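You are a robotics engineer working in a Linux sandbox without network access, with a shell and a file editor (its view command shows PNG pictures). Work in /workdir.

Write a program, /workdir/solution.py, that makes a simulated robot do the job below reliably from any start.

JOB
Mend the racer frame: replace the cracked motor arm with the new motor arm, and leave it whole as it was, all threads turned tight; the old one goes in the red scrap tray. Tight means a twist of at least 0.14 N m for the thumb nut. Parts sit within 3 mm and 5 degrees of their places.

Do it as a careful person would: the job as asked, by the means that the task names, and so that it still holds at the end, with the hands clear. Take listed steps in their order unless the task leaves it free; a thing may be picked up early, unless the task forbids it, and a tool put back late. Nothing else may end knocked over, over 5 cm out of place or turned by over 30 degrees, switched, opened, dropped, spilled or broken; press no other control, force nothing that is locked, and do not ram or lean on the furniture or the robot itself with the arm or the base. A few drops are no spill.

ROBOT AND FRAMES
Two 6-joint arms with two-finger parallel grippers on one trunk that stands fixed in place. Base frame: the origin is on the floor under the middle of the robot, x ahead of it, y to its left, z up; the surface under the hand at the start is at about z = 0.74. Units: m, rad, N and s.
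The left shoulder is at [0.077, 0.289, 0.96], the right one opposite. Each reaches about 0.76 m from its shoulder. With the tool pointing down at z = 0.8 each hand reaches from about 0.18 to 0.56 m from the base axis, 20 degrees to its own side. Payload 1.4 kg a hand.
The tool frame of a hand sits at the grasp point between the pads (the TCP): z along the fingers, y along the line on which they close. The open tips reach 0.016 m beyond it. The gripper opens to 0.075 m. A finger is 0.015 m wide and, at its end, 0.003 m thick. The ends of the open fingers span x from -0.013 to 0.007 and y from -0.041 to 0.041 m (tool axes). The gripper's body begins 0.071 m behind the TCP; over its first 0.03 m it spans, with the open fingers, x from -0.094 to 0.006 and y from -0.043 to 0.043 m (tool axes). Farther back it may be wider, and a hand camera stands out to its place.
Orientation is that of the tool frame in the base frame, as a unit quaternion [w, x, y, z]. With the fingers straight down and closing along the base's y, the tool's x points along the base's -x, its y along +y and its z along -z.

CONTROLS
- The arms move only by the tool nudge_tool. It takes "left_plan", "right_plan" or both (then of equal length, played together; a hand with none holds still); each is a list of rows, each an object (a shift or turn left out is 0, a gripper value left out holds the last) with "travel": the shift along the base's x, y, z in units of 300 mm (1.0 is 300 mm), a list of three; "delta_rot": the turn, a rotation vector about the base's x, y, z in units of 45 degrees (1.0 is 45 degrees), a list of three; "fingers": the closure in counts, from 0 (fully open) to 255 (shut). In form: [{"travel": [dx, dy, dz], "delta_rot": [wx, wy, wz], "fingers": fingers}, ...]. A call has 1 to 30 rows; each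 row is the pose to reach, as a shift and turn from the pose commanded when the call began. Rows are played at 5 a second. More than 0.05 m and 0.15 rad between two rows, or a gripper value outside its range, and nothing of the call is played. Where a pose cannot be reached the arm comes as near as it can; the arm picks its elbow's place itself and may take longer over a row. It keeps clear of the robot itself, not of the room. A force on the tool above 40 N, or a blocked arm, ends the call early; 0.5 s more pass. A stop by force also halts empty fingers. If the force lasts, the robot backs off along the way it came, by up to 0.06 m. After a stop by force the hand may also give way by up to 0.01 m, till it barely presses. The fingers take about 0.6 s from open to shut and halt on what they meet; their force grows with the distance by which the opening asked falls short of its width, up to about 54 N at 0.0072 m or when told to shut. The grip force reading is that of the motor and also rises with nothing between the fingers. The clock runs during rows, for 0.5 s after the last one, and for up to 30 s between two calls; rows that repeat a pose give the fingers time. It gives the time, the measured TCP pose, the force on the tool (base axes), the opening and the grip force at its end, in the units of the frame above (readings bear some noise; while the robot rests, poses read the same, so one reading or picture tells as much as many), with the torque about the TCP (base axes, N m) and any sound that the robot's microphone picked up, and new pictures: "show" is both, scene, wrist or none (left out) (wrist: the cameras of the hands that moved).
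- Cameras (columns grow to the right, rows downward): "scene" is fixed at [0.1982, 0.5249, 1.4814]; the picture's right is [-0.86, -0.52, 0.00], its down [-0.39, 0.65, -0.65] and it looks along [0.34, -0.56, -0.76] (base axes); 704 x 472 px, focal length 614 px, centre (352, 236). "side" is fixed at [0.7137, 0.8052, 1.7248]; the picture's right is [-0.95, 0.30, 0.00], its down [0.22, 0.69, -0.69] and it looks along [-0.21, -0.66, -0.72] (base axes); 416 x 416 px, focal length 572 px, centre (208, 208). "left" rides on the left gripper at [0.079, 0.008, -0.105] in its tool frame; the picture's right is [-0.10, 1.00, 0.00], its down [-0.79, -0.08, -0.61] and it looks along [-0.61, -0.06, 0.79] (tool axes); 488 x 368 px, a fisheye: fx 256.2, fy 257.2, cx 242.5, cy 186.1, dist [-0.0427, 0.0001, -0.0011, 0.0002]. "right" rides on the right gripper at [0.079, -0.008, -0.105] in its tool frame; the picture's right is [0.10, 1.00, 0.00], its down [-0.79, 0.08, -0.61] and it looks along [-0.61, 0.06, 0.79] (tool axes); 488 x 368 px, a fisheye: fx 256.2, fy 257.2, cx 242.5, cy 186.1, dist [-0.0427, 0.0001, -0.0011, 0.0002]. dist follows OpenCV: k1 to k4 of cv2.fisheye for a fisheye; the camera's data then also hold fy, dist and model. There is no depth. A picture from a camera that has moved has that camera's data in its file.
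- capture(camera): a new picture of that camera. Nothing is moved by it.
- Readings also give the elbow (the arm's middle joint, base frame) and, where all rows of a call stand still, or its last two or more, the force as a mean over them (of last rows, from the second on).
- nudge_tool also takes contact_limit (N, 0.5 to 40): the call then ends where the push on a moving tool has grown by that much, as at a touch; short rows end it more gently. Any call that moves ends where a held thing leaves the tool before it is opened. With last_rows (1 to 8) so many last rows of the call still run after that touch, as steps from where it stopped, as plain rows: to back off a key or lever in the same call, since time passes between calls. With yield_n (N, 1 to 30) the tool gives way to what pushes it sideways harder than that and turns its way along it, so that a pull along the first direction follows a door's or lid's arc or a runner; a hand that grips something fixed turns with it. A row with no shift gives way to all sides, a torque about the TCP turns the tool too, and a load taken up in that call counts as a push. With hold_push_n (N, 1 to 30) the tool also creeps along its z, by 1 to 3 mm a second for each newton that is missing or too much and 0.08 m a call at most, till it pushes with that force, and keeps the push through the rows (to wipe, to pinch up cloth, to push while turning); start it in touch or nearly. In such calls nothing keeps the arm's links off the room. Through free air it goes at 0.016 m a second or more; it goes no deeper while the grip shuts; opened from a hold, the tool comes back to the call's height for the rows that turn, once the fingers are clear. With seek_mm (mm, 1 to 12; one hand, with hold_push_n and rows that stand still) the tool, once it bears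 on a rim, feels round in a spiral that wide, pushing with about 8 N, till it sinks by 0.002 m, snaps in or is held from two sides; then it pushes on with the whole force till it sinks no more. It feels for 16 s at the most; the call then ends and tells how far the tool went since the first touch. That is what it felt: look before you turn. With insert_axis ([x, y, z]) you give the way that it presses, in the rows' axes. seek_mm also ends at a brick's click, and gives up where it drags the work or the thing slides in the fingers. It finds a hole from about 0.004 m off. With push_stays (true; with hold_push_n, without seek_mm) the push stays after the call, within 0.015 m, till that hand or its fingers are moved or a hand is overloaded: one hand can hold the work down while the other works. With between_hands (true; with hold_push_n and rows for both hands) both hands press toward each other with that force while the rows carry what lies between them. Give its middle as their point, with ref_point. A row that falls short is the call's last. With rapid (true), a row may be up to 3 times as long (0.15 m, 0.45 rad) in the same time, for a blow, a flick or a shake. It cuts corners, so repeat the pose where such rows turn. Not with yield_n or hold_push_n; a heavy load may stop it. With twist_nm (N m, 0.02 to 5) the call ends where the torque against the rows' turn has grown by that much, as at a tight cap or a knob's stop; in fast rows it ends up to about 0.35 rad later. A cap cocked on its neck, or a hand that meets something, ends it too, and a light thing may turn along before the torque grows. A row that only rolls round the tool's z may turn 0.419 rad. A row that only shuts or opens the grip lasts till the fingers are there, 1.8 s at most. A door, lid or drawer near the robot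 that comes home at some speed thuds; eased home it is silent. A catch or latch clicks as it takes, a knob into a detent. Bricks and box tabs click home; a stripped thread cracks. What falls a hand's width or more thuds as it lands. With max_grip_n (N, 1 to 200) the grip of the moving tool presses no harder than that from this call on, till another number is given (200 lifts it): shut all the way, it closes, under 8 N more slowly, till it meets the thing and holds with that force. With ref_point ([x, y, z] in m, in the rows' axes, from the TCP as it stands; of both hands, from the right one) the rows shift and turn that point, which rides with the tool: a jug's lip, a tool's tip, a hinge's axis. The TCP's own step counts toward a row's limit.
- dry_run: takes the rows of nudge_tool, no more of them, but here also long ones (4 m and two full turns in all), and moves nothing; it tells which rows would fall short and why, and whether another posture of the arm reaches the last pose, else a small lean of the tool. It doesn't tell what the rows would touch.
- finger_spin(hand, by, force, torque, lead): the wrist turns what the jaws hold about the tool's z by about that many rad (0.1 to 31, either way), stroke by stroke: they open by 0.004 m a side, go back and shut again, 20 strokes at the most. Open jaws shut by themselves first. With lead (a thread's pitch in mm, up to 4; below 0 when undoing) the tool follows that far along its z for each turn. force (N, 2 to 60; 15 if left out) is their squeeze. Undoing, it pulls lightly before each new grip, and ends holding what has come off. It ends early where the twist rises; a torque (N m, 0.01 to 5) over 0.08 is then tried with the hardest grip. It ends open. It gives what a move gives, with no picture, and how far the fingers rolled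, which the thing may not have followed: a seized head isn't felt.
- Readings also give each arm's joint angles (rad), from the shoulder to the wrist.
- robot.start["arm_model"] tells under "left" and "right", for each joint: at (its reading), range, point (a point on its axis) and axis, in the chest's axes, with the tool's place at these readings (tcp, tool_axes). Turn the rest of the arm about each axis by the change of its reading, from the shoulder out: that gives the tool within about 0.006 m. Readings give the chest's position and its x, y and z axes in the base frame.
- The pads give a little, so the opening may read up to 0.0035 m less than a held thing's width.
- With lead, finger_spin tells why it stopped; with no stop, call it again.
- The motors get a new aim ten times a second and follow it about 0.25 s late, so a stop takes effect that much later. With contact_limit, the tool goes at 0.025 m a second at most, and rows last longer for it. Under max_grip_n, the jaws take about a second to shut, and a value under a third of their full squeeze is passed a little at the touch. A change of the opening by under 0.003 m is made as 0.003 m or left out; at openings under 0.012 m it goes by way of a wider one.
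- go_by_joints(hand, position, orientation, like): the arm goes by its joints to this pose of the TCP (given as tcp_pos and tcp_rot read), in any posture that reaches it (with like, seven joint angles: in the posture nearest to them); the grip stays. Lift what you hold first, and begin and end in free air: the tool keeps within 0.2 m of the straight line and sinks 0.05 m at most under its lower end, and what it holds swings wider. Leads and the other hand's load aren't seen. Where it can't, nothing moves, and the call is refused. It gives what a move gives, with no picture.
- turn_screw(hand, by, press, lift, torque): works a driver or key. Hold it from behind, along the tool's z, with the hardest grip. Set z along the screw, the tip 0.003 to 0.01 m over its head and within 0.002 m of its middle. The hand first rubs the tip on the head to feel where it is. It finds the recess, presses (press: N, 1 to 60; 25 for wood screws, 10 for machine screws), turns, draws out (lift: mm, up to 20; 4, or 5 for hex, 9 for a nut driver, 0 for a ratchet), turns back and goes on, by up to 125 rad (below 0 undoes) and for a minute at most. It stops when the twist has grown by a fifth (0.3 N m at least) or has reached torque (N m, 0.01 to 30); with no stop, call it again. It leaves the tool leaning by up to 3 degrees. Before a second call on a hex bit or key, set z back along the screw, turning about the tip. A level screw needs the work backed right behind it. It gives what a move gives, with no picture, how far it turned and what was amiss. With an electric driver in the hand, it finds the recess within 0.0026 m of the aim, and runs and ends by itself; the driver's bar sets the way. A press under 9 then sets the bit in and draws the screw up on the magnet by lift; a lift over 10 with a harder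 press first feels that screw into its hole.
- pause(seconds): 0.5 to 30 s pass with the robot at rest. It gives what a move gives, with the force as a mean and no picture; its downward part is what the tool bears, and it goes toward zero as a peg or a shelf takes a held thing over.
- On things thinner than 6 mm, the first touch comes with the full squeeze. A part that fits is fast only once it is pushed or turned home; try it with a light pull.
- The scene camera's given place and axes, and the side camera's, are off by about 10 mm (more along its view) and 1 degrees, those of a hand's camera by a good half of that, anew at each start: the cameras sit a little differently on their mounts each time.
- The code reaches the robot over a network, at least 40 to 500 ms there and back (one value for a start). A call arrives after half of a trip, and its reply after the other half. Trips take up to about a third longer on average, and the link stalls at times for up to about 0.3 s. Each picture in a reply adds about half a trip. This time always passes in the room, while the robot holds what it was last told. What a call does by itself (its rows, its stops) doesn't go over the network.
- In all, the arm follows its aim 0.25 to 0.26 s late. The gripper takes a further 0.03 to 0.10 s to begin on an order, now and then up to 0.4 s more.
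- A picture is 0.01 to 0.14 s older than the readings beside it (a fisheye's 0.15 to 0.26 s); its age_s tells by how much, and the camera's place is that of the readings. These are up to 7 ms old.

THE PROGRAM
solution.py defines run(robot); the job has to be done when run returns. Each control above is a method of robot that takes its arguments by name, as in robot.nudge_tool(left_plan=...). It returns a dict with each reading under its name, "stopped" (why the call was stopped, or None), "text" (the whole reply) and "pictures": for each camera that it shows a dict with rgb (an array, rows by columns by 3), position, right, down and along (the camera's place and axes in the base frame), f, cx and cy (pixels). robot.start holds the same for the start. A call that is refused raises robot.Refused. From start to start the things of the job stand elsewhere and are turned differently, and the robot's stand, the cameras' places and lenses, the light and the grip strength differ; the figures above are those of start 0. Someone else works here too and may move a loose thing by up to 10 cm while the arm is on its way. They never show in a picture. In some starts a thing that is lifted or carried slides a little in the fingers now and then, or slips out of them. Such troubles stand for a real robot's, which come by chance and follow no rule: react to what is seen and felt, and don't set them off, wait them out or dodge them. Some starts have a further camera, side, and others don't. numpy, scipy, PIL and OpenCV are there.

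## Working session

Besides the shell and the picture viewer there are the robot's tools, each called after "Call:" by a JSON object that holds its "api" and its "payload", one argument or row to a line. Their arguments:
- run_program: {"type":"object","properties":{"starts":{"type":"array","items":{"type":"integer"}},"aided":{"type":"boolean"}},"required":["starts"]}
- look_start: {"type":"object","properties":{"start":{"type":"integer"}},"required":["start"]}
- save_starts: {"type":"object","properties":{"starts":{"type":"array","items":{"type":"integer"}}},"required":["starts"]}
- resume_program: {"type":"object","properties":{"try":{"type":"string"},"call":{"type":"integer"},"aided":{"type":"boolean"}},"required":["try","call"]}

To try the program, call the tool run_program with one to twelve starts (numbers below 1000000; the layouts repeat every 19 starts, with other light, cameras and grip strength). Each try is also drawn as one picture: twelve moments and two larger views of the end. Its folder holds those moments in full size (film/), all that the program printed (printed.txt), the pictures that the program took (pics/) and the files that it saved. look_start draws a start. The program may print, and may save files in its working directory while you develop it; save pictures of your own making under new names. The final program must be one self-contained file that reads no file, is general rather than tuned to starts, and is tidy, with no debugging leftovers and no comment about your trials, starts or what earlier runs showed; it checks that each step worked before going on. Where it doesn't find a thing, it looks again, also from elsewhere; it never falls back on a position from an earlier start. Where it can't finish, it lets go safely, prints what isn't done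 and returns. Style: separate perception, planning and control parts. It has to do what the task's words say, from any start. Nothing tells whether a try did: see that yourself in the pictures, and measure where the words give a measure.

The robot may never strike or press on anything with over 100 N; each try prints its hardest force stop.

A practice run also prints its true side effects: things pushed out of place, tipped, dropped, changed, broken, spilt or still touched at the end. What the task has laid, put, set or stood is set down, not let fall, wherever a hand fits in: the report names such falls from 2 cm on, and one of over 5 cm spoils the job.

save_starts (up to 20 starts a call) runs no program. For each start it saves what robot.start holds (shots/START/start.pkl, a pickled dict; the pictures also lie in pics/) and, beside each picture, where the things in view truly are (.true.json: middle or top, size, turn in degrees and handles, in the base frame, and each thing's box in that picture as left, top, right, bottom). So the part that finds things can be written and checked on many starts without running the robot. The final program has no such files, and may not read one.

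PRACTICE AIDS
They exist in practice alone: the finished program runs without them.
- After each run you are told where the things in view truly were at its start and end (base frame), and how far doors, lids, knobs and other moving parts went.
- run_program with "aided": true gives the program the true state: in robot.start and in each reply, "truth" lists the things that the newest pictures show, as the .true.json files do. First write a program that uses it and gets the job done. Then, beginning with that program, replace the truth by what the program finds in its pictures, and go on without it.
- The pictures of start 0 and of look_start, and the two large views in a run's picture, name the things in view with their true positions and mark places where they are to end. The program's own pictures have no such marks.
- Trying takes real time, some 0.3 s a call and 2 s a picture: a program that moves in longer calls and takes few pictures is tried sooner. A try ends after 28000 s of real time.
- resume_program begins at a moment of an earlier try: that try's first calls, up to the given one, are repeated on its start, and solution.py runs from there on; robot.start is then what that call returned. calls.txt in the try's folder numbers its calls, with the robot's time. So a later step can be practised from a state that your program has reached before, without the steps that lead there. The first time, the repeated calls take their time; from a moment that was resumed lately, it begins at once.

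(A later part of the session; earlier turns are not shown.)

```bash
cd /workdir/dev; cat fit.py find.py arm.py bench.py
```

```text
EDGE_NOISE = 0.8
MODEL_SLACK = spread(0.1, 0.05)
WIDE, NEAR = (10, 8, 6, 4, 2.5, 1.5, 1.5), (6, 4, 2.5, 1.5, 1.5)
SEARCH_SIGMAS, SEARCH_STEPS, SEARCH_COUNTS = 4.5, np.array([4.0, 3.0, 3.0]), (3, 16, 20)


class Sighting:
    """A group of bodies in one picture, among others that may hide it: brings the belief in line with its edges."""

    def __init__(self, view, camera, group, others):
        self.view, self.camera, self.belief, self.group = view, camera, camera.belief, group
        self.bodies = group + [body for body in others if body not in group]
        self.agreeing, self.expected = np.zeros((2, len(group)))

    def frames(self, bodies):
        back = inverse(self.camera.world)
        return np.array([back @ body.world for body in bodies])

    def outline(self):
        return Outline(self.view, [body.shape for body in self.bodies], self.frames(self.bodies), len(self.group))

    def borne_out(self, share=0.55, least=12):
        """Whether enough of the expected edges were found by the last fit."""
        return self.agreeing.sum() >= max(least, share * self.expected.sum())

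    def guesses(self):
        """Likely changes of the errors under which the picture shows many of the group's edges, the best first."""
        outline, frames = self.outline(), self.frames(self.group)
        outline.thin_out(250)
        if len(outline.points) < 12:
            return
        seen, slope = outline.seen(frames), self.group[0].slope_against(self.camera)
        values, vectors = np.linalg.eigh(slope @ self.belief.doubt @ slope.T)
        twists = vectors * np.sqrt(np.maximum(values, 0))
        shifts, turns = np.split(adjoint(frames[0]) @ twists, 2)
        motions = shifts.T + np.cross(turns.T, seen[:, None])
        flow = (self.view.project(seen[:, None] + 1e-3 * motions) - self.view.project(seen)[:, None]) / 1e-3
        blur, ways = (found[..., -3:] for found in np.linalg.eigh(np.einsum("eic,ejc->ij", flow, flow) / len(seen)))
        counts = np.minimum(np.round(np.sqrt(np.abs(blur)) * SEARCH_SIGMAS / SEARCH_STEPS), SEARCH_COUNTS)
        grid = np.stack(np.meshgrid(*(np.arange(-n, n + 1) * SEARCH_SIGMAS / max(n, 1) for n in counts)), -1).reshape(-1, 3)
        grid = grid[np.linalg.norm(grid, axis=1) <= SEARCH_SIGMAS]
        trials = grid @ ways.T
        score = outline.support(self.view.project(seen[:, None] + np.einsum("ti,eic->etc", trials, motions))).mean(0)
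        score -= 0.003 * (grid ** 2).sum(1)
        for _ in range(3):
            best = score.argmax()
            if score[best] < 0.15:
                return
            yield self.belief.explain(slope, twists @ trials[best])
            score[(grid - grid[best]) ** 2 @ blur < 6 ** 2] = 0

    def fit(self, change, reaches=NEAR):
        """Refine the belief on the group's edges, beginning at a change of the errors."""
        belief, memory = self.belief, self.belief.remember()
        belief.recall(memory, change)
        doubt, trusted = belief.doubt, np.ones(len(self.group), bool)
        for reach in reaches:
            outline = self.outline()
            if not len(outline.points):
                break
            found, clarity = outline.match(self.frames(self.group), reach)
            slopes = {k: self.group[k].slope_against(self.camera) for k in np.unique(outline.owner) if trusted[k]}
            for _ in range(3):
                gaps, jacobian = outline.gaps(self.frames(self.group), found)
                weights = clarity / (1 + (gaps / (0.3 * reach)) ** 2) / EDGE_NOISE ** 2
                stiffness, pull = np.zeros_like(doubt), np.zeros(len(doubt))
                for k, slope in slopes.items():
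                    own = outline.owner == k
                    weighted = jacobian[own].T * weights[own]
                    soften = slope.T @ np.linalg.inv(np.eye(6) + weighted @ jacobian[own] @ MODEL_SLACK)
                    stiffness += soften @ weighted @ jacobian[own] @ slope
                    pull += soften @ weighted @ gaps[own]
                doubt = np.linalg.solve(np.eye(len(doubt)) + memory[1] @ stiffness, memory[1])
                change = doubt @ (stiffness @ change - pull)
                belief.recall(memory, change)
            agree = (np.abs(outline.gaps(self.frames(self.group), found)[0]) < 1.0) & (clarity > 0.3)
            self.agreeing, self.expected = (np.bincount(outline.owner, counted, len(self.group)) for counted in (agree, None))
            trusted = (self.agreeing > 0.4 * self.expected) | (reach > 3)
        belief.doubt = (doubt + doubt.T) / 2

    def confirm(self, changes=None, reaches=NEAR, least=12):
        """Fit from one guess after another. Gives whether one was borne out; if none was, the belief stays."""
        memory = self.belief.remember()
        for change in self.guesses() if changes is None else changes:
            self.fit(change, reaches)
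            if self.borne_out(least=least):
                return True
            self.belief.recall(memory)
        return False
CELL = 3 * MM
WORK_AREA = np.array([[0.12, -0.48], [0.72, 0.63]])


def table_look(view, camera):
    """The table's look in a picture: the commonest bright hue over the work area."""
    spots = np.stack(np.meshgrid(*(np.linspace(low, high, 60) for low, high in WORK_AREA.T), TABLE_HEIGHT), -1)
    pixels = view.project(carry(inverse(camera), spots[:, :, 0]))
    looks = look_of(view.sample(pixels))[view.shows(pixels)]
    looks = looks[(looks[:, 0] > 4.1) & (np.abs(looks[:, 1] - 0.3) < 0.35) & (np.abs(looks[:, 2]) < 0.2)]
    if len(looks) < 30:
        return np.array(LOOKS["table"])
    crowd = (np.abs(looks[:, 1] - looks[:, 1, None]) < 0.04).sum(1)
    return np.median(looks[np.abs(looks[:, 1] - looks[crowd.argmax(), 1]) < 0.07], axis=0)


class Overhead:
    """A picture seen as from above: how much each spot of the work area looks like each kind of surface."""

    def __init__(self, view, camera, table, covers=()):
        self.view, self.back = view, inverse(camera)
        shade, blue, green = np.moveaxis(look_of(cv2.GaussianBlur(view.rgb, (0, 0), 0.8)) - table, -1, 0)
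        plain = ramp(np.abs(green), 0.25, 0.13)
        red = ramp(blue, -0.6, -0.85) * ramp(green, -0.15, -0.3)
        leaf = ramp(green, 0.2, 0.35) * ramp(blue, -0.3, -0.45)
        wide = np.ones((5, 5))
        self.kinds = {
            "table": plain * ramp(np.abs(blue), 0.17, 0.1) * ramp(shade, -1.2, -0.8),
            "grey": plain * np.maximum(ramp(blue, -0.08, -0.16) * ramp(blue, -0.6, -0.45), ramp(shade, -0.5, -0.9)),
            "black": cv2.dilate(ramp(shade - cv2.blur(shade, (11, 11)), -0.1, -0.35), wide),
            "purple": cv2.blur(cv2.dilate(ramp(green, -0.15, -0.3) * ramp(blue, -0.1, 0.05), wide), (3, 3)),
            "green": leaf, "not green": 1 - leaf, "red": red, "not red": 1 - red}
        self.clear = np.ones(shade.shape, np.float32)
        if covers:
            coarse = np.stack(np.meshgrid(*(np.arange(2, size, 4) for size in shade.shape[::-1])), -1)
            depth = first_hits([c.shape for c in covers], [self.back @ c.world for c in covers], view.rays(coarse.reshape(-1, 2)))[0]
            free = np.isinf(depth).reshape(coarse.shape[:2]).astype(np.float32)
            self.clear = cv2.resize(cv2.erode(free, np.ones((3, 3))), shade.shape[::-1])

    def layer(self, kind, xs, ys, height, unseen):
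        spots = np.stack(np.meshgrid(xs, ys, TABLE_HEIGHT + height, indexing="ij"), -1)[:, :, 0]
        pixels = self.view.project(carry(self.back, spots)).astype(np.float32)
        seen = self.view.shows(pixels) * cv2.remap(self.clear, pixels, None, cv2.INTER_LINEAR)
        return (seen * cv2.remap(self.kinds[kind], pixels, None, cv2.INTER_LINEAR) + (1 - seen) * unseen).astype(np.float32)

    def locate(self, marks, area, yaws, allowed=None):
        """The pose on the table at which a thing's marks fit best, and how well they do, from 0 to 1."""
        border = math.ceil(max(math.hypot(x, y) for spots in marks.values() for x, y, _ in spots) * MM / CELL)
        xs, ys = (np.arange(low - border * CELL, high + border * CELL, CELL) for low, high in np.transpose(area))
        layers = {(kind, z): self.layer(kind, xs, ys, z * MM, 0.45)
                  for kind, spots in marks.items() for z in {spot[2] for spot in spots}}
        xs, ys = xs[border:-border], ys[border:-border]
        start = np.ones((len(xs), len(ys)), np.float32)
        if allowed:
            start *= allowed(np.stack(np.meshgrid(xs, ys, indexing="ij"), -1))
        best = 0.0, flat_pose(xs[0], ys[0], TABLE_HEIGHT)
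        for yaw in yaws:
            score = start.copy()
            for kind, spots in marks.items():
                cells = border + np.round(carry(flat_pose(0, 0, 0, yaw), spots) * MM / CELL).astype(int)
                score *= sum(layers[kind, spot[2]][i:i + len(xs), j:j + len(ys)] for spot, (i, j, _) in zip(spots, cells)) / len(spots)
            score = cv2.blur(score, (3, 3)) / 2 + score / 2
            i, j = np.unravel_index(score.argmax(), score.shape)
            if score[i, j] > best[0]:
                best = float(score[i, j]), flat_pose(xs[i], ys[j], TABLE_HEIGHT, yaw)
        return best


PASSING_ERRORS = np.array([5, 5, 7, 7, 5, 5]) * 1e-3


class Arm:
    """Where a hand truly is: its readings corrected by steady joint offsets, a shifted base and passing errors."""

    def __init__(self, belief, start, side):
        chest = pose(start["chest position"], Rotation.from_matrix(np.array(start["chest axes"]).T).as_matrix())
        self.belief, self.side, self.chain = belief, side, Chain(start["arm_model"][side], chest)
        self.state, self.joints = np.zeros(15), self.chain.zero
        belief.enrol(self, np.diag(np.r_[np.full(6, 0.035), 0.012, 0.012, 0.004, PASSING_ERRORS] ** 2))
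        self.fingers = Body(belief, frame=np.eye(4), parent=self)
        self.note(start)
        mount = inverse(self.read) @ View(start["pictures"][side]).reported
        self.camera = Body(belief, frame=mount, parent=self, covariance=spread(6, 0.5))

    def note(self, reply):
        """Take in the readings of a reply; the passing errors change as the arm moves."""
        w, x, y, z = reply[self.side + "_tcp_rot"]
        self.read = pose(reply[self.side + "_tcp_pos"], Rotation.from_quat([x, y, z, w]).as_matrix())
        self.opening = reply[self.side + "_grip_width"]
        joints = self.chain.reconcile(np.array(reply[self.side + "_joint angles"])[MOVING_JOINTS], self.read)
        travel = np.abs(joints - self.joints)
        kept = math.exp(-travel.max() / 0.5)
        play = 0.0004 + np.minimum(0.002, travel / 2 + travel.max() / 20)
        fade = np.r_[np.ones(9), np.full(6, kept)]
        self.joints, self.state = joints, self.state * fade
        self.belief.restate(self, self.belief.rows(self, np.diag(fade)))
        self.belief.loosen(self, np.diag(np.r_[np.zeros(9), PASSING_ERRORS ** 2 * (1 - kept ** 2) + play ** 2]))

    @staticmethod
    def shifted(state, change):
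        return state + change

    @property
    def offsets(self):
        return self.state[:6] + self.state[9:]

    def world_at(self, joints):
        return pose(self.state[6:9]) @ self.chain.tool_at(joints + self.offsets)

    @property
    def world(self):
        return self.world_at(self.joints)

    def slope(self):
        tool, jacobian = self.chain.forward(self.joints + self.offsets)
        about = adjoint(pose(tool[:3, 3] + self.state[6:9]))
        return self.belief.rows(self, about @ np.hstack([jacobian, np.eye(6)[:, :3], jacobian]))

    def joints_for(self, goal, seed=None):
        """The joint readings that put the tool truly at a pose, and whether they do."""
        chain = self.chain.shifted(self.offsets)
        return chain.solve(pose(-self.state[6:9]) @ goal, chain.guess(goal) if seed is None else seed)


class Bench:
    """What is known about the things on the table, and the ways to measure them in pictures."""

    def __init__(self, start):
        belief = self.belief = Belief()
        self.arms = {side: Arm(belief, start, side) for side in ("left", "right")}
        self.views = {name: View(picture) for name, picture in start["pictures"].items()}
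        self.fixed_cameras = [name for name in self.views if name not in self.arms]
        self.cameras = {name: self.arms[name].camera if name in self.arms else
                        Body(belief, frame=view.reported, covariance=spread(12, 1.2)) for name, view in self.views.items()}
        self.tables = {name: table_look(view, view.reported) for name, view in self.views.items()}
        self.table = Body(belief, TABLE_SHAPE, flat_pose(0, 0, TABLE_HEIGHT))
        self.jig, self.body = Body(belief, JIG_SHAPE), Body(belief, BODY_SHAPE)
        self.fitted = [Part(belief, ARM) for _ in ARM_SEATS]
        self.nuts = [Part(belief, NUT) for _ in NUT_SEATS]
        self.plate, self.spare, self.tray = Part(belief, PLATE), Part(belief, ARM), Part(belief, TRAY)
        self.parts = [*self.fitted, *self.nuts, self.plate, self.spare, self.tray]
        for arm in self.arms.values():
            self.calibrate(arm)

    def calibrate(self, arm):
        """Measure how a hand's camera sits on its mount, from the fingers' outline."""
        view, camera = self.views[arm.side], arm.camera
        arm.fingers.shape = finger_shapes(arm.opening, True)
        backdrop = Body(self.belief, BACKDROP_SHAPE, np.eye(4), camera)
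        sighting = Sighting(view, camera, [arm.fingers], [backdrop])
        outline, frames = sighting.outline(), sighting.frames([arm.fingers])
        span = np.arange(-16, 16.1) * MM
        shifts = np.stack(np.meshgrid(span, span, span[::4]), -1).reshape(-1, 3)
        support = outline.support(view.project(outline.seen(frames)[:, None] - shifts)).mean(0)
        change = np.zeros(len(self.belief.doubt))
        change[camera.span][:3] = shifts[(support - 0.003 * (shifts ** 2).sum(1) / (6 * MM) ** 2).argmax()]
        sighting.fit(change, (4, 3, 2.5, 1.5, 1.5))

    @property
    def things(self):
        return [thing for thing in (self.table, self.jig, self.body, *self.parts) if thing.placed]

    @property
    def racer(self):
        return [self.body, self.jig, *(part for part in self.parts if part.parent is self.body)]

    def load_of(self, name):
        """The part in the hand that carries this camera, if there is one."""
        return next((part for part in self.parts if name in self.arms and part.parent is self.arms[name]), None)

    def covers(self, name):
        if name not in self.arms:
            return []
        self.arms[name].fingers.shape = finger_shapes(self.arms[name].opening)
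        return [self.arms[name].fingers]

    def overhead(self, name):
        load = [self.load_of(name)] if self.load_of(name) else []
        return Overhead(self.views[name], self.cameras[name].world, self.tables[name], self.covers(name) + load)

    def sighting(self, name, group):
        return Sighting(self.views[name], self.cameras[name], group, self.things + self.covers(name))

    def find_racer(self, name):
        """Search a picture for the whole racer. Gives whether it was found."""
        score, frame = self.overhead(name).locate(RACER_MARKS, WORK_AREA, np.arange(-90, 90, 5) * DEG)
        self.jig.put(frame, flat_spread(40, 6))
        self.body.put(np.eye(4), flat_spread(0.5, 0.4), self.jig)
        for part, seat in zip(self.fitted, ARM_SEATS):
            part.put(seat, flat_spread(0.4, 0.5), self.body)
        self.plate.put(PLATE_SEAT, flat_spread(0.4, 0.3), self.body)
        for nut, seat in zip(self.nuts, NUT_SEATS):
            nut.put(seat, spread(0.2, 0), self.body)
        return self.register(name)

    def register(self, name):
        """Bring a picture in line with the racer, which may show well away from where it is expected."""
        centre, camera = self.jig.world, self.cameras[name]
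        marks = {look: spots for look, spots in RACER_MARKS.items() if look != "green" or self.plate.parent is self.body}
        _, frame = self.overhead(name).locate(marks, centre[:2, 3] + [[-0.11], [0.11]], yaw_of(centre) + np.arange(-15, 16, 3) * DEG)
        twist = twist_between(np.eye(4), inverse(centre) @ frame, np.zeros(3))
        change = self.belief.explain(self.jig.slope_against(camera), twist, spread(1, 1))
        return self.sighting(name, self.racer).confirm([change], WIDE, 60)

    def find_cracked(self):
        """The fitted arm that bears the red tape, or None if no picture shows it clearly."""
        scores = np.zeros(len(self.fitted))
        for name in self.views:
            overhead = self.overhead(name)
            for k, part in enumerate(self.fitted):
                x, y, z = carry(part.world, (79 * MM, 0, 6 * MM))
                scores[k] = max(scores[k], overhead.layer("red", [x - CELL, x, x + CELL], [y - CELL, y, y + CELL], z - TABLE_HEIGHT, 0).mean())
        if scores.max() < 0.5 or np.sort(scores)[-2] > 0.25:
            return None
        cracked = self.fitted[scores.argmax()]
        cracked.kind, cracked.shape = CRACKED, CRACKED.shape
        return cracked

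    def see_racer(self, name):
        for part in self.racer[2:]:
            if part.kind is not NUT:
                part.loosen(flat_spread(0.1, 0.2), part.holes().mean(0))
        self.body.loosen(flat_spread(0.1, 0.1))
        return self.sighting(name, self.racer).confirm(least=60)

    def see_load(self, name):
        """Measure how the part in a hand sits in its fingers, where it may have slid."""
        load = self.load_of(name)
        spot = np.array(load.kind.spot) * MM
        load.loosen(spread(0.1, 0.2), spot)
        if not self.sighting(name, [load]).confirm():
            memory = self.belief.remember()
            load.loosen(spread(2, 3), spot)
            if not self.sighting(name, [load]).confirm():
                self.belief.recall(memory)

    def observe(self, name, target=None):
        """Update the estimate from a camera's newest picture. Gives whether the target shows where it is expected."""
        if self.load_of(name):
            self.see_load(name)
        racer_seen = self.see_racer(name)
        if target is None or target in self.racer:
            return target is None or racer_seen
        target.loosen(flat_spread(0.7, 1), target.holes().mean(0))
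        return self.sighting(name, [target]).confirm()

    def racer_lift(self, name, point):
        """How far a picture shows the racer lifted off its jig under a point of the room; infinite if it isn't seen."""
        memory, local = self.belief.remember(), carry(inverse(self.body.world), point)
        self.body.loosen(spread((0.7, 0.7, 2.5), (1.5, 1.5, 0.7)))
        seen = self.see_racer(name)
        lift = carry(self.body.state, local)[2] - local[2] if seen else math.inf
        self.belief.recall(memory)
        return lift

    def search(self, name, part, rejected=(), area=WORK_AREA):
        """Search a picture for a part that lies on the table. Gives how well its marks fit, and its rough pose."""
        taken = [*rejected, *(other.world[:2, 3] for other in self.parts if other.placed and other is not part
                              and other.kind.holes == part.kind.holes and other.kind is not TRAY)]
        yaws = np.arange(0, 360 / part.kind.symmetry, 5) * DEG if part.kind.symmetry else [0.0]

        def allowed(spots):
            return np.all([np.linalg.norm(spots - spot, axis=-1) > 15 * MM for spot in taken], axis=0)

        score, frame = self.overhead(name).locate(part.kind.marks, area, yaws, allowed)
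        if part.kind.symmetry == 2 and abs(wrap(yaw_of(frame) - yaw_of(part.world))) > 90 * DEG:
            frame = frame @ flat_pose(0, 0, 0, math.pi)
        return score, frame

    def pinpoint(self, name, part, rough):
        """Measure a part that a close picture should show near a rough pose. Gives whether it is there."""
        _, frame = self.search(name, part, area=rough[:2, 3] + [[-0.035], [0.035]])
        part.put(frame, flat_spread(4, 5))
        part.placed = self.observe(name, part)
        return part.placed

    def room(self, names, ignored):
        """Grid lines over the work area, and the distance from each crossing to what isn't bare table."""
        xs, ys = (np.arange(low, high, CELL) for low, high in WORK_AREA.T)
        bare = np.max([self.overhead(name).layer("table", xs, ys, 0, 0) for name in names], axis=0)
        bare = np.pad(cv2.medianBlur(bare, 3)[1:-1, 1:-1] > 0.5, 1).astype(np.uint8)
        for part in self.parts:
            if part.placed and part is not ignored:
                for i, j in np.round((part.spine()[:, :2] - WORK_AREA[0]) / CELL).astype(int):
                    cv2.circle(bare, (int(j), int(i)), 3, 0, -1)
        return xs, ys, cv2.distanceTransform(bare, cv2.DIST_L2, 5) * CELL
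```

```bash
cd /workdir/dev; cat plan.py hand.py skills.py
```

```text
TOOL_DOWN = np.diag([-1.0, 1.0, -1.0])
LEANS = np.array([10, 0, 20, -10, 30]) * DEG
FINGER_GAP = 9 * MM
JOINT_MARGIN = 0.06
# Corners of the gripper's body and of the hand's camera, in the tool's frame.
HAND_CORNERS = np.array([(x, y, -71) for x in (-94, -44, 6) for y in (-43, 0, 43)]
                        + [(79 + x, y, -105 + z) for x in (-20, 20) for y in (-28, 0, 28) for z in (-20, 20)]) * MM


def grip_pose(lean):
    """The tool's pose in a level frame at its fingertips; it leans so that the tips point away from the camera."""
    axes = turn((0, -lean, 0)) @ TOOL_DOWN
    position = -axes @ (-0.5 * MM, 0, 10 * MM)
    position[2] = (16 * math.cos(lean) + 5.5 * abs(math.sin(lean))) * MM
    return pose(position, axes)


def opening_for(part):
    return part.kind.width * MM + 2 * FINGER_GAP


@dataclass
class Hold:
    """How an arm takes a part: the fingers' heading in the part's frame, and their lean."""

    arm: Arm
    part: Part
    heading: float
    lean: float

    @property
    def frame(self):
        return flat_pose(*np.array(self.part.kind.spot) * MM, self.heading)

    @property
    def tool(self):
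        return self.frame @ grip_pose(self.lean)


@dataclass
class Sweep:
    """The headings between which a leaning hand can turn about a stud."""

    lean: float
    low: float
    high: float


class Planner:
    """Chooses holds, strokes and parking places that the arms reach without touching anything else."""

    def __init__(self, bench):
        self.bench = bench

    @staticmethod
    def ease(arm, tool, rise=0.015):
        """How far the joints stay from their limits at a tool pose and a little above it; negative if out of reach."""
        joints, reached = arm.joints_for(tool)
        if not reached:
            return -1.0
        above, reached = arm.joints_for(raised(tool, rise), joints)
        return min(map(arm.chain.margin, (joints, above))) - JOINT_MARGIN if reached else -1.0

    def fits(self, tool, part):
        """Whether the open hand stays clear of all things but the part."""
        rings = np.array([finger_rings(opening_for(part), side, 0) for side in (-1, 1)])
        fingers = np.vstack([(rings[:, :-1] + share * np.diff(rings, axis=1)).reshape(-1, 3) for share in (0, 0.25, 0.5, 0.75)])
        points = carry(tool, np.vstack([fingers, HAND_CORNERS]))
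        for thing in self.bench.things:
            if thing is not part and thing is not self.bench.table:
                local = carry(inverse(thing.world), points)
                if any((local @ solid.planes[:, :3].T + solid.planes[:, 3]).max(1).min() < -1 * MM for solid in thing.shape):
                    return False
        return points[len(fingers):, 2].min() > TABLE_HEIGHT + 10 * MM

    def rate(self, hold, frames):
        """How well a hold serves with its part at the best of some poses; negative if it doesn't."""
        rated = sorted(((self.ease(hold.arm, frame @ hold.tool), k) for k, frame in enumerate(frames)), reverse=True)
        return next((ease for ease, k in rated if ease > 0 and self.fits(frames[k] @ hold.tool, hold.part)), -1.0)

    def hold(self, part, arms, frame, goals=(), leans=LEANS):
        """The best hold for a part at a pose that also serves at one of the goals, or None."""
        headings = (0, math.pi) if part.kind.symmetry else np.arange(-180, 180, 20) * DEG
        for arm in arms:
            best, best_worth = None, -math.inf
            for hold in (Hold(arm, part, heading, lean) for lean in leans for heading in headings):
                ease = self.rate(hold, [frame])
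                if ease > 0 and len(goals):
                    ease = min(ease, self.rate(hold, goals))
                worth = min(ease, 0.25) - 0.2 * abs(hold.lean - LEANS[0]) - 0.02 * abs(wrap(yaw_of(frame) + hold.heading))
                if ease > 0 and worth > best_worth:
                    best, best_worth = hold, worth
            if best:
                return best
        return None

    def sweep(self, arm, seat):
        """The longest stroke about a stud, with no more lean than it takes."""
        headings = np.arange(-90, 91, 5) * DEG
        best = Sweep(0.0, 0.0, 0.0)
        for lean in np.arange(10, 31, 5) * DEG:
            tools = [flat_pose(*carry(seat, (0, 0, 7 * MM)), heading) @ grip_pose(lean) for heading in headings]
            steps = np.diff(np.r_[0, [self.ease(arm, tool, 0.006) > 0 for tool in tools], 0])
            for first, end in zip(np.flatnonzero(steps > 0), np.flatnonzero(steps < 0)):
                if headings[end - 1] - headings[first] > best.high - best.low + 12 * DEG:
                    best = Sweep(lean, headings[first], headings[end - 1])
        return best

    def parking(self, hold, room, acceptable=lambda frame: True):
        """A pose on bare table, near the racer, at which a held part can be set down; None if there is none."""
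        xs, ys, distances = room
        spots = np.stack(np.meshgrid(xs[::4], ys[::4], indexing="ij"), -1).reshape(-1, 2)
        spine = np.array([(x * MM, 0, 0) for x in hold.part.kind.spine])
        options = []
        for heading in np.arange(-90, 91, 30) * DEG:
            offsets = carry(flat_pose(0, 0, 0, heading - hold.heading), spine)[:, :2]
            cells = np.round((spots[:, None] + offsets - WORK_AREA[0]) / CELL).astype(int)
            free = distances[tuple(np.clip(cells, 0, np.array(distances.shape) - 1).T)].min(0)
            away = np.linalg.norm(spots + offsets.mean(0) - self.bench.jig.world[:2, 3], axis=1)
            costs = away - 4 * np.minimum(free, 0.055) + 0.03 * abs(heading)
            options += [(cost, *spot, heading) for cost, spot in zip(costs[free > 0.036], spots[free > 0.036])]
        for _, x, y, heading in sorted(options):
            frame = flat_pose(x, y, TABLE_HEIGHT, heading - hold.heading)
            near = np.linalg.norm(frame[:2, 3] - hold.arm.chain.points[0, :2]) < 0.48
            if near and self.rate(hold, [frame]) > 0.12 and acceptable(frame):
                return frame
        return None


FULL_OPENING = 0.075
TRAVEL_HEIGHT = TABLE_HEIGHT + 0.08
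# How far each joint's command must lead the joint before friction lets it follow, in rad.
DEAD_BAND = np.array([5, 15, 11, 12, 8, 7]) * 1e-3


class Setback(Exception):
    """Something went wrong that trying again may mend."""


def between(start, goal, step, angle=0.1):
    """Poses from one pose to another in steps that slow down at the end."""
    twist = twist_between(start, goal, start[:3, 3])
    count = max(1, math.ceil(max(np.linalg.norm(twist[:3]) / step, np.linalg.norm(twist[3:]) / angle)))
    shares = np.arange(1, count + 1) / count
    if count > 1:
        shares = np.r_[shares[:-1], 1 - 0.4 / count, 1 - 0.12 / count, 1]
    return [nudged(start, twist * share, start[:3, 3]) for share in shares]


class Hand:
    """Commands one arm, and keeps track of the pose that it was last told to take."""

    def __init__(self, robot, bench, side):
        self.robot, self.bench, self.side, self.arm = robot, bench, side, bench.arms[side]
        self.reply, self.aim_joints, self.hold, self.resting = robot.start, self.arm.joints, None, False

    def _plan(self, rows):
        """Rows of joint angles and openings as the robot takes them, with long ones cut in pieces."""
        tool_at, last, plan = self.arm.chain.tool_at, self.aim_joints, []
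        for joints, opening in rows:
            twist = twist_between(tool_at(last), tool_at(joints), tool_at(last)[:3, 3])
            count = max(1, math.ceil(max(np.linalg.norm(twist[:3]) / 0.046, np.linalg.norm(twist[3:]) / 0.147)))
            plan += [(last + (joints - last) * k / count, opening) for k in range(1, count + 1)]
            last = joints
        return plan

    def _row(self, joints, opening):
        aim = self.arm.chain.tool_at(self.aim_joints)
        twist = twist_between(aim, self.arm.chain.tool_at(joints), aim[:3, 3])
        row = {"travel": (twist[:3] / 0.3).tolist(), "delta_rot": (twist[3:] / (45 * DEG)).tolist()}
        if opening is not None:
            row["fingers"] = int(round(255 * (1 - min(1.0, opening / FULL_OPENING))))
        return row

    def play(self, rows, show="wrist", **options):
        """Command a list of (joint angles, opening or None) rows, and take a picture at the end."""
        rows, self.resting = self._plan(rows), False
        while rows:
            batch, rows = rows[:30], rows[30:]
            self.reply = self.robot.nudge_tool(**{self.side + "_plan": [self._row(*row) for row in batch]},
                                               show="none" if rows else show, **options)
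            self.arm.note(self.reply)
            self.aim_joints = self.arm.joints if self.reply["stopped"] else batch[-1][0]
            if self.side in self.reply.get("pictures", {}):
                self.bench.views[self.side] = View(self.reply["pictures"][self.side])
            if self.hold and self.arm.opening < 0.6 * self.hold.part.kind.width * MM:
                part, self.hold = self.hold.part, None
                part.attach(None)
                part.placed = False
                raise Setback(f"the {part.kind.name} slipped out of the fingers")
            if self.reply["stopped"]:
                raise Setback(f"the {self.side} arm was stopped: {self.reply['stopped']}")

    def rows_along(self, poses, opening=None):
        """Rows through true tool poses, each joint led by its dead band in the way it is going."""
        rows, last = [], self.arm.joints
        for goal in poses:
            joints = self.arm.joints_for(goal, last)[0]
            rows.append((self.arm.chain.within(joints + DEAD_BAND * np.clip((joints - last) / 0.002, -1, 1)), opening))
            last = joints
        return rows + rows[-1:]

    def glide(self, goal, step=0.01, opening=None):
        self.play(self.rows_along(between(self.arm.world, goal, step), opening))

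    def lowest(self, tool):
        """The height of the fingertips or of the lowest point of the load, at a tool pose."""
        points = [(0, 0, 0.016)]
        if self.hold:
            points += list(carry(inverse(self.arm.world), self.hold.part.spine()))
        return carry(tool, points)[:, 2].min()

    def above(self, tool):
        return raised(tool, max(0.0, TRAVEL_HEIGHT - self.lowest(tool)))

    def travel(self, goal, opening=None):
        """Go up to a safe height and across, the way the joints turn, to above a pose."""
        start, end = self.above(self.arm.world), self.above(goal)
        first, last = self.arm.joints_for(start, self.arm.joints)[0], self.arm.joints_for(end)[0]
        count = math.ceil(np.abs(last - first).max() / 0.1) + 1
        shares = (1 - np.cos(np.arange(1, count) / count * math.pi)) / 4 + np.arange(1, count) / count / 2
        across = [self.above(self.arm.world_at(first + (last - first) * share)) for share in shares]
        rise = between(self.arm.world, start, 0.015)
        rows = self.rows_along(rise + across + [end])
        self.play([(joints, opening if k >= len(rise) else None) for k, (joints, _) in enumerate(rows)])

    def steer(self, goal):
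        """One small correction toward a pose: each joint is pushed on by what it still lacks."""
        miss = self.arm.joints_for(goal, self.arm.joints)[0] - self.arm.joints
        way = np.sign(miss) * (np.abs(miss) > 0.0008)
        lead = self.aim_joints - self.arm.joints
        lead = np.where(way, way * np.clip(way * lead, 0.25 * DEAD_BAND, 3 * DEAD_BAND), 0.8 * lead)
        self.play([(self.arm.chain.within(self.arm.joints + lead + 0.85 * miss), None)] * 2)

    def open(self, opening):
        self.hold = None
        self.play([(self.aim_joints, opening)] * 4)

    def shut(self, force):
        self.play([(self.aim_joints, 0.0)] * 7, max_grip_n=force)


GRIP_FORCE = 40
REST_PLACES = {"left": (0.26, 0.37), "right": (0.26, -0.37)}
LOOKOUTS = [(0.40, 0.12), (0.36, 0.36), (0.26, 0.2), (0.40, -0.15), (0.28, -0.3)]
LOOKOUT_HEIGHT = TABLE_HEIGHT + 0.16


def offsets(frame, goal, points):
    """How far some points of a frame lie from their goals: sideways at the worst, and upward on average."""
    gaps = carry(frame, points) - carry(goal, points)
    return np.linalg.norm(gaps[:, :2], axis=1).max(), gaps[:, 2].mean()


class Handler:
    """Finds parts, picks them up, and sets them down or fits them, under the eye of the hand's camera."""

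    def __init__(self, robot):
        self.robot, self.bench = robot, Bench(robot.start)
        self.planner = Planner(self.bench)
        self.hands = {side: Hand(robot, self.bench, side) for side in self.bench.arms}

    def refresh(self):
        for name in self.bench.fixed_cameras:
            self.bench.views[name] = View(self.robot.capture(camera=name)["pictures"][name])

    def rest(self, hand):
        if not hand.resting:
            hand.travel(pose((*REST_PLACES[hand.side], LOOKOUT_HEIGHT)) @ grip_pose(LEANS[0]))
            hand.resting = True

    def engage(self, side):
        """The hand of this side, with the other one out of its way."""
        for hand in self.hands.values():
            if hand.side != side:
                self.rest(hand)
        return self.hands[side]

    def holder(self):
        return next((hand for hand in self.hands.values() if hand.hold), None)

    def look_at(self, spot, height, target=None):
        """Bring a hand's camera over a spot. Gives the hand, and whether the target shows where it is expected."""
        hand = self.holder() or self.engage("left" if spot[1] > -0.03 else "right")
        x, y = spot[:2] - hand.arm.chain.points[0, :2]
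        hand.travel(flat_pose(spot[0], spot[1], height, math.atan2(y, x)) @ grip_pose(20 * DEG))
        return hand, self.bench.observe(hand.side, target)

    def seek(self, part, hand=None):
        """Find a part on the table: in the pictures at hand first, then from one lookout after another."""
        bench, rejected = self.bench, []
        lookouts = sorted(LOOKOUTS, key=lambda spot: np.linalg.norm(spot - part.world[:2, 3]))
        for lookout in [None, *lookouts]:
            part.placed = False
            if lookout:
                hand, _ = self.look_at(lookout, LOOKOUT_HEIGHT)
            self.refresh()
            names = bench.fixed_cameras + ([hand.side] if hand else [])
            score, frame = max((bench.search(name, part, rejected) for name in names), key=lambda found: found[0])
            if score < 0.25:
                continue
            hand, _ = self.look_at(carry(frame, np.array(part.kind.spot) * MM), TRAVEL_HEIGHT)
            if bench.pinpoint(hand.side, part, frame):
                return
            rejected.append(frame[:2, 3])
        raise Setback(f"the {part.kind.name} is nowhere to be seen")

    def check(self, hand, part):
        """Measure a part in the hand's newest picture; if it has gone from its place, find it and start over."""
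        if self.bench.observe(hand.side, part):
            return
        if part.parent is None:
            self.seek(part, hand)
        else:
            self.bench.register(hand.side)
        raise Setback(f"the {part.kind.name} was not where it was expected")

    def align(self, hand, target, goal, gaps, sideways, vertical, tries=12):
        """Correct the tool toward goal() until gaps() are within tolerance. Gives whether they came to be."""
        for _ in range(tries):
            across, up = gaps()
            if across < sideways and abs(up) < vertical:
                return True
            hand.steer(goal())
            self.check(hand, target)
        return False

    def close_in(self, hand, part, tool):
        """Bring the open fingers down around a part, to the tool pose that tool() gives."""
        def gaps(height):
            return offsets(hand.arm.world, raised(tool(), height), [(x, 0, 0.016) for x in (-0.02, 0.02)])

        clear = (part.kind.height - part.kind.spot[2] + 10) * MM
        hand.travel(tool(), opening_for(part))
        self.check(hand, part)
        hand.glide(raised(tool(), clear))
        self.check(hand, part)
        self.align(hand, part, lambda: raised(tool(), clear), partial(gaps, clear), 2.5 * MM, 6 * MM)
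        hand.glide(tool(), 0.005)
        self.check(hand, part)
        self.align(hand, part, tool, partial(gaps, 0), 1.3 * MM, 1.3 * MM, 8)
        across, up = gaps(0)
        if across > 3 * MM or abs(up) > 2.5 * MM:
            raise Setback(f"the fingers did not get around the {part.kind.name}")

    def take_hold(self, hand, hold):
        """Note that the shut fingers hold a part: centred between them and square to their pads."""
        part = hold.part
        if abs(hand.arm.opening - part.kind.width * MM) > 3 * MM:
            hand.open(opening_for(part))
            raise Setback(f"the fingers did not shut on the {part.kind.name}")
        level = inverse(grip_pose(hold.lean))
        slip = twist_between(np.eye(4), grip_pose(hold.lean) @ inverse(hand.arm.world) @ part.world @ hold.frame, np.zeros(3))
        slip *= (1, 0, 1, 0, 1, 0)
        about = adjoint(hold.frame)
        part.put(level @ nudged(np.eye(4), slip, np.zeros(3)) @ inverse(hold.frame),
                 about @ spread((1, 0.3, 1), (0.7, 1.5, 0.5)) @ about.T, hand.arm)
        hand.hold = hold

    def draw_out(self, hand, rise):
        """Raise the held part off the racer in small steps. If the racer comes along, set it back and give False."""
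        bench, part = self.bench, hand.hold.part
        self.check(hand, bench.body)
        start = inverse(bench.body.world) @ hand.arm.world
        for _ in range(10):
            risen = hand.arm.world[2, 3] - (bench.body.world @ start)[2, 3]
            if risen > rise:
                return True
            hand.steer(raised(bench.body.world @ start, max(risen, 0) + 5 * MM))
            bench.body.loosen(flat_spread(0.4, 0.4))
            if bench.racer_lift(hand.side, carry(part.world, part.holes().mean(0))) > 2 * MM:
                break
            self.check(hand, bench.body)
        hand.glide(raised(bench.body.world @ start, -1 * MM), 0.002)
        bench.body.loosen(flat_spread(0.7, 0.7))
        return False

    def pick(self, hold):
        hand, part = self.engage(hold.arm.side), hold.part
        self.close_in(hand, part, lambda: part.world @ hold.tool)
        seat = part.state if part.parent is self.bench.body else None
        hand.shut(GRIP_FORCE)
        self.take_hold(hand, hold)
        if seat is not None and not self.draw_out(hand, (part.kind.depth + 1) * MM):
            self.let_go(hand, seat, self.bench.body)
            raise Setback(f"the {part.kind.name} clings to the racer")
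        hand.glide(raised(hand.arm.world, 15 * MM), 0.005)
        self.bench.observe(hand.side)
        return hand

    def fetch(self, part, goals=(), leans=LEANS, sides=("left", "right")):
        """Get a part into a hand so that it can be put at one of the goals, if need be by way of a better place."""
        if self.holder():
            return self.holder()
        if not part.placed:
            self.seek(part)
        arms = [self.bench.arms[side] for side in sides]
        hold = self.planner.hold(part, arms, part.world, goals, leans)
        if hold:
            return self.pick(hold)
        hold = self.planner.hold(part, self.bench.arms.values(), part.world)
        if not hold:
            raise Setback(f"the {part.kind.name} cannot be reached")
        self.park(self.pick(hold), lambda frame: self.planner.hold(part, arms, frame, goals, leans))
        return self.fetch(part, goals, leans, sides)

    def let_go(self, hand, frame, parent=None):
        """Open the fingers and rise. The part is then expected at a pose in the room, or in its parent."""
        part = hand.hold.part
        hand.open(opening_for(part))
        part.put(frame, flat_spread(3, 3) if parent is None else flat_spread(0.7, 0.7), parent)
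        hand.glide(raised(hand.arm.world, (part.kind.height + 12) * MM), 0.006)
        self.check(hand, part)

    def set_down(self, hand, place, target=None):
        """Set the held part down on a level surface, at the pose that place() gives."""
        part = hand.hold.part

        def tool(height):
            return raised(place(), height) @ inverse(part.state)

        for move in (lambda: hand.travel(tool(0)), lambda: hand.glide(tool(0.012)), lambda: hand.glide(tool(0), 0.004)):
            move()
            self.check(hand, target)
        for _ in range(3):
            if part.spine()[:, 2].mean() - place()[2, 3] < 1 * MM or hand.reply[hand.side + "_force"][2] > 3:
                break
            hand.steer(tool(-1 * MM))
            self.check(hand, target)
        self.let_go(hand, levelled(part.world, place()[2, 3]))

    def park(self, hand, acceptable=lambda frame: True):
        """Set the held part down on a bare spot of the table."""
        self.refresh()
        room = self.bench.room([hand.side, *self.bench.fixed_cameras], hand.hold.part)
        frame = self.planner.parking(hand.hold, room, acceptable)
        if frame is None:
            raise Setback(f"there is no room to set the {hand.hold.part.kind.name} down")
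        self.set_down(hand, lambda: frame)

    def insert(self, hand, seat):
        """Lower the held part over its pins or studs, to the pose that seat() gives. Gives whether it went home."""
        part, body = hand.hold.part, self.bench.body
        poised = (part.kind.depth + 2.5) * MM

        def tool(height):
            return raised(seat(), height) @ inverse(part.state)

        def gaps(height):
            return offsets(part.world, raised(seat(), height), part.holes())

        hand.travel(tool(0))
        self.check(hand, body)
        for _ in range(6):
            hand.glide(tool(poised + 8 * MM), 0.008)
            self.check(hand, body)
            hand.glide(tool(poised), 0.003)
            self.check(hand, body)
            self.align(hand, body, partial(tool, poised), partial(gaps, poised), 0.65 * MM, 2.2 * MM)
            stalls, lowest = 0, math.inf
            while stalls < 4:
                across, up = gaps(0)
                if up < 0.7 * MM and across < (1.5 if part.kind.depth else 0.7) * MM:
                    return True
                stalls, lowest = 0 if up < lowest - 0.7 * MM else stalls + 1, min(up, lowest)
                hand.steer(tool(max(up - 3 * MM, -1 * MM)))
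                self.check(hand, body)
        return False
```

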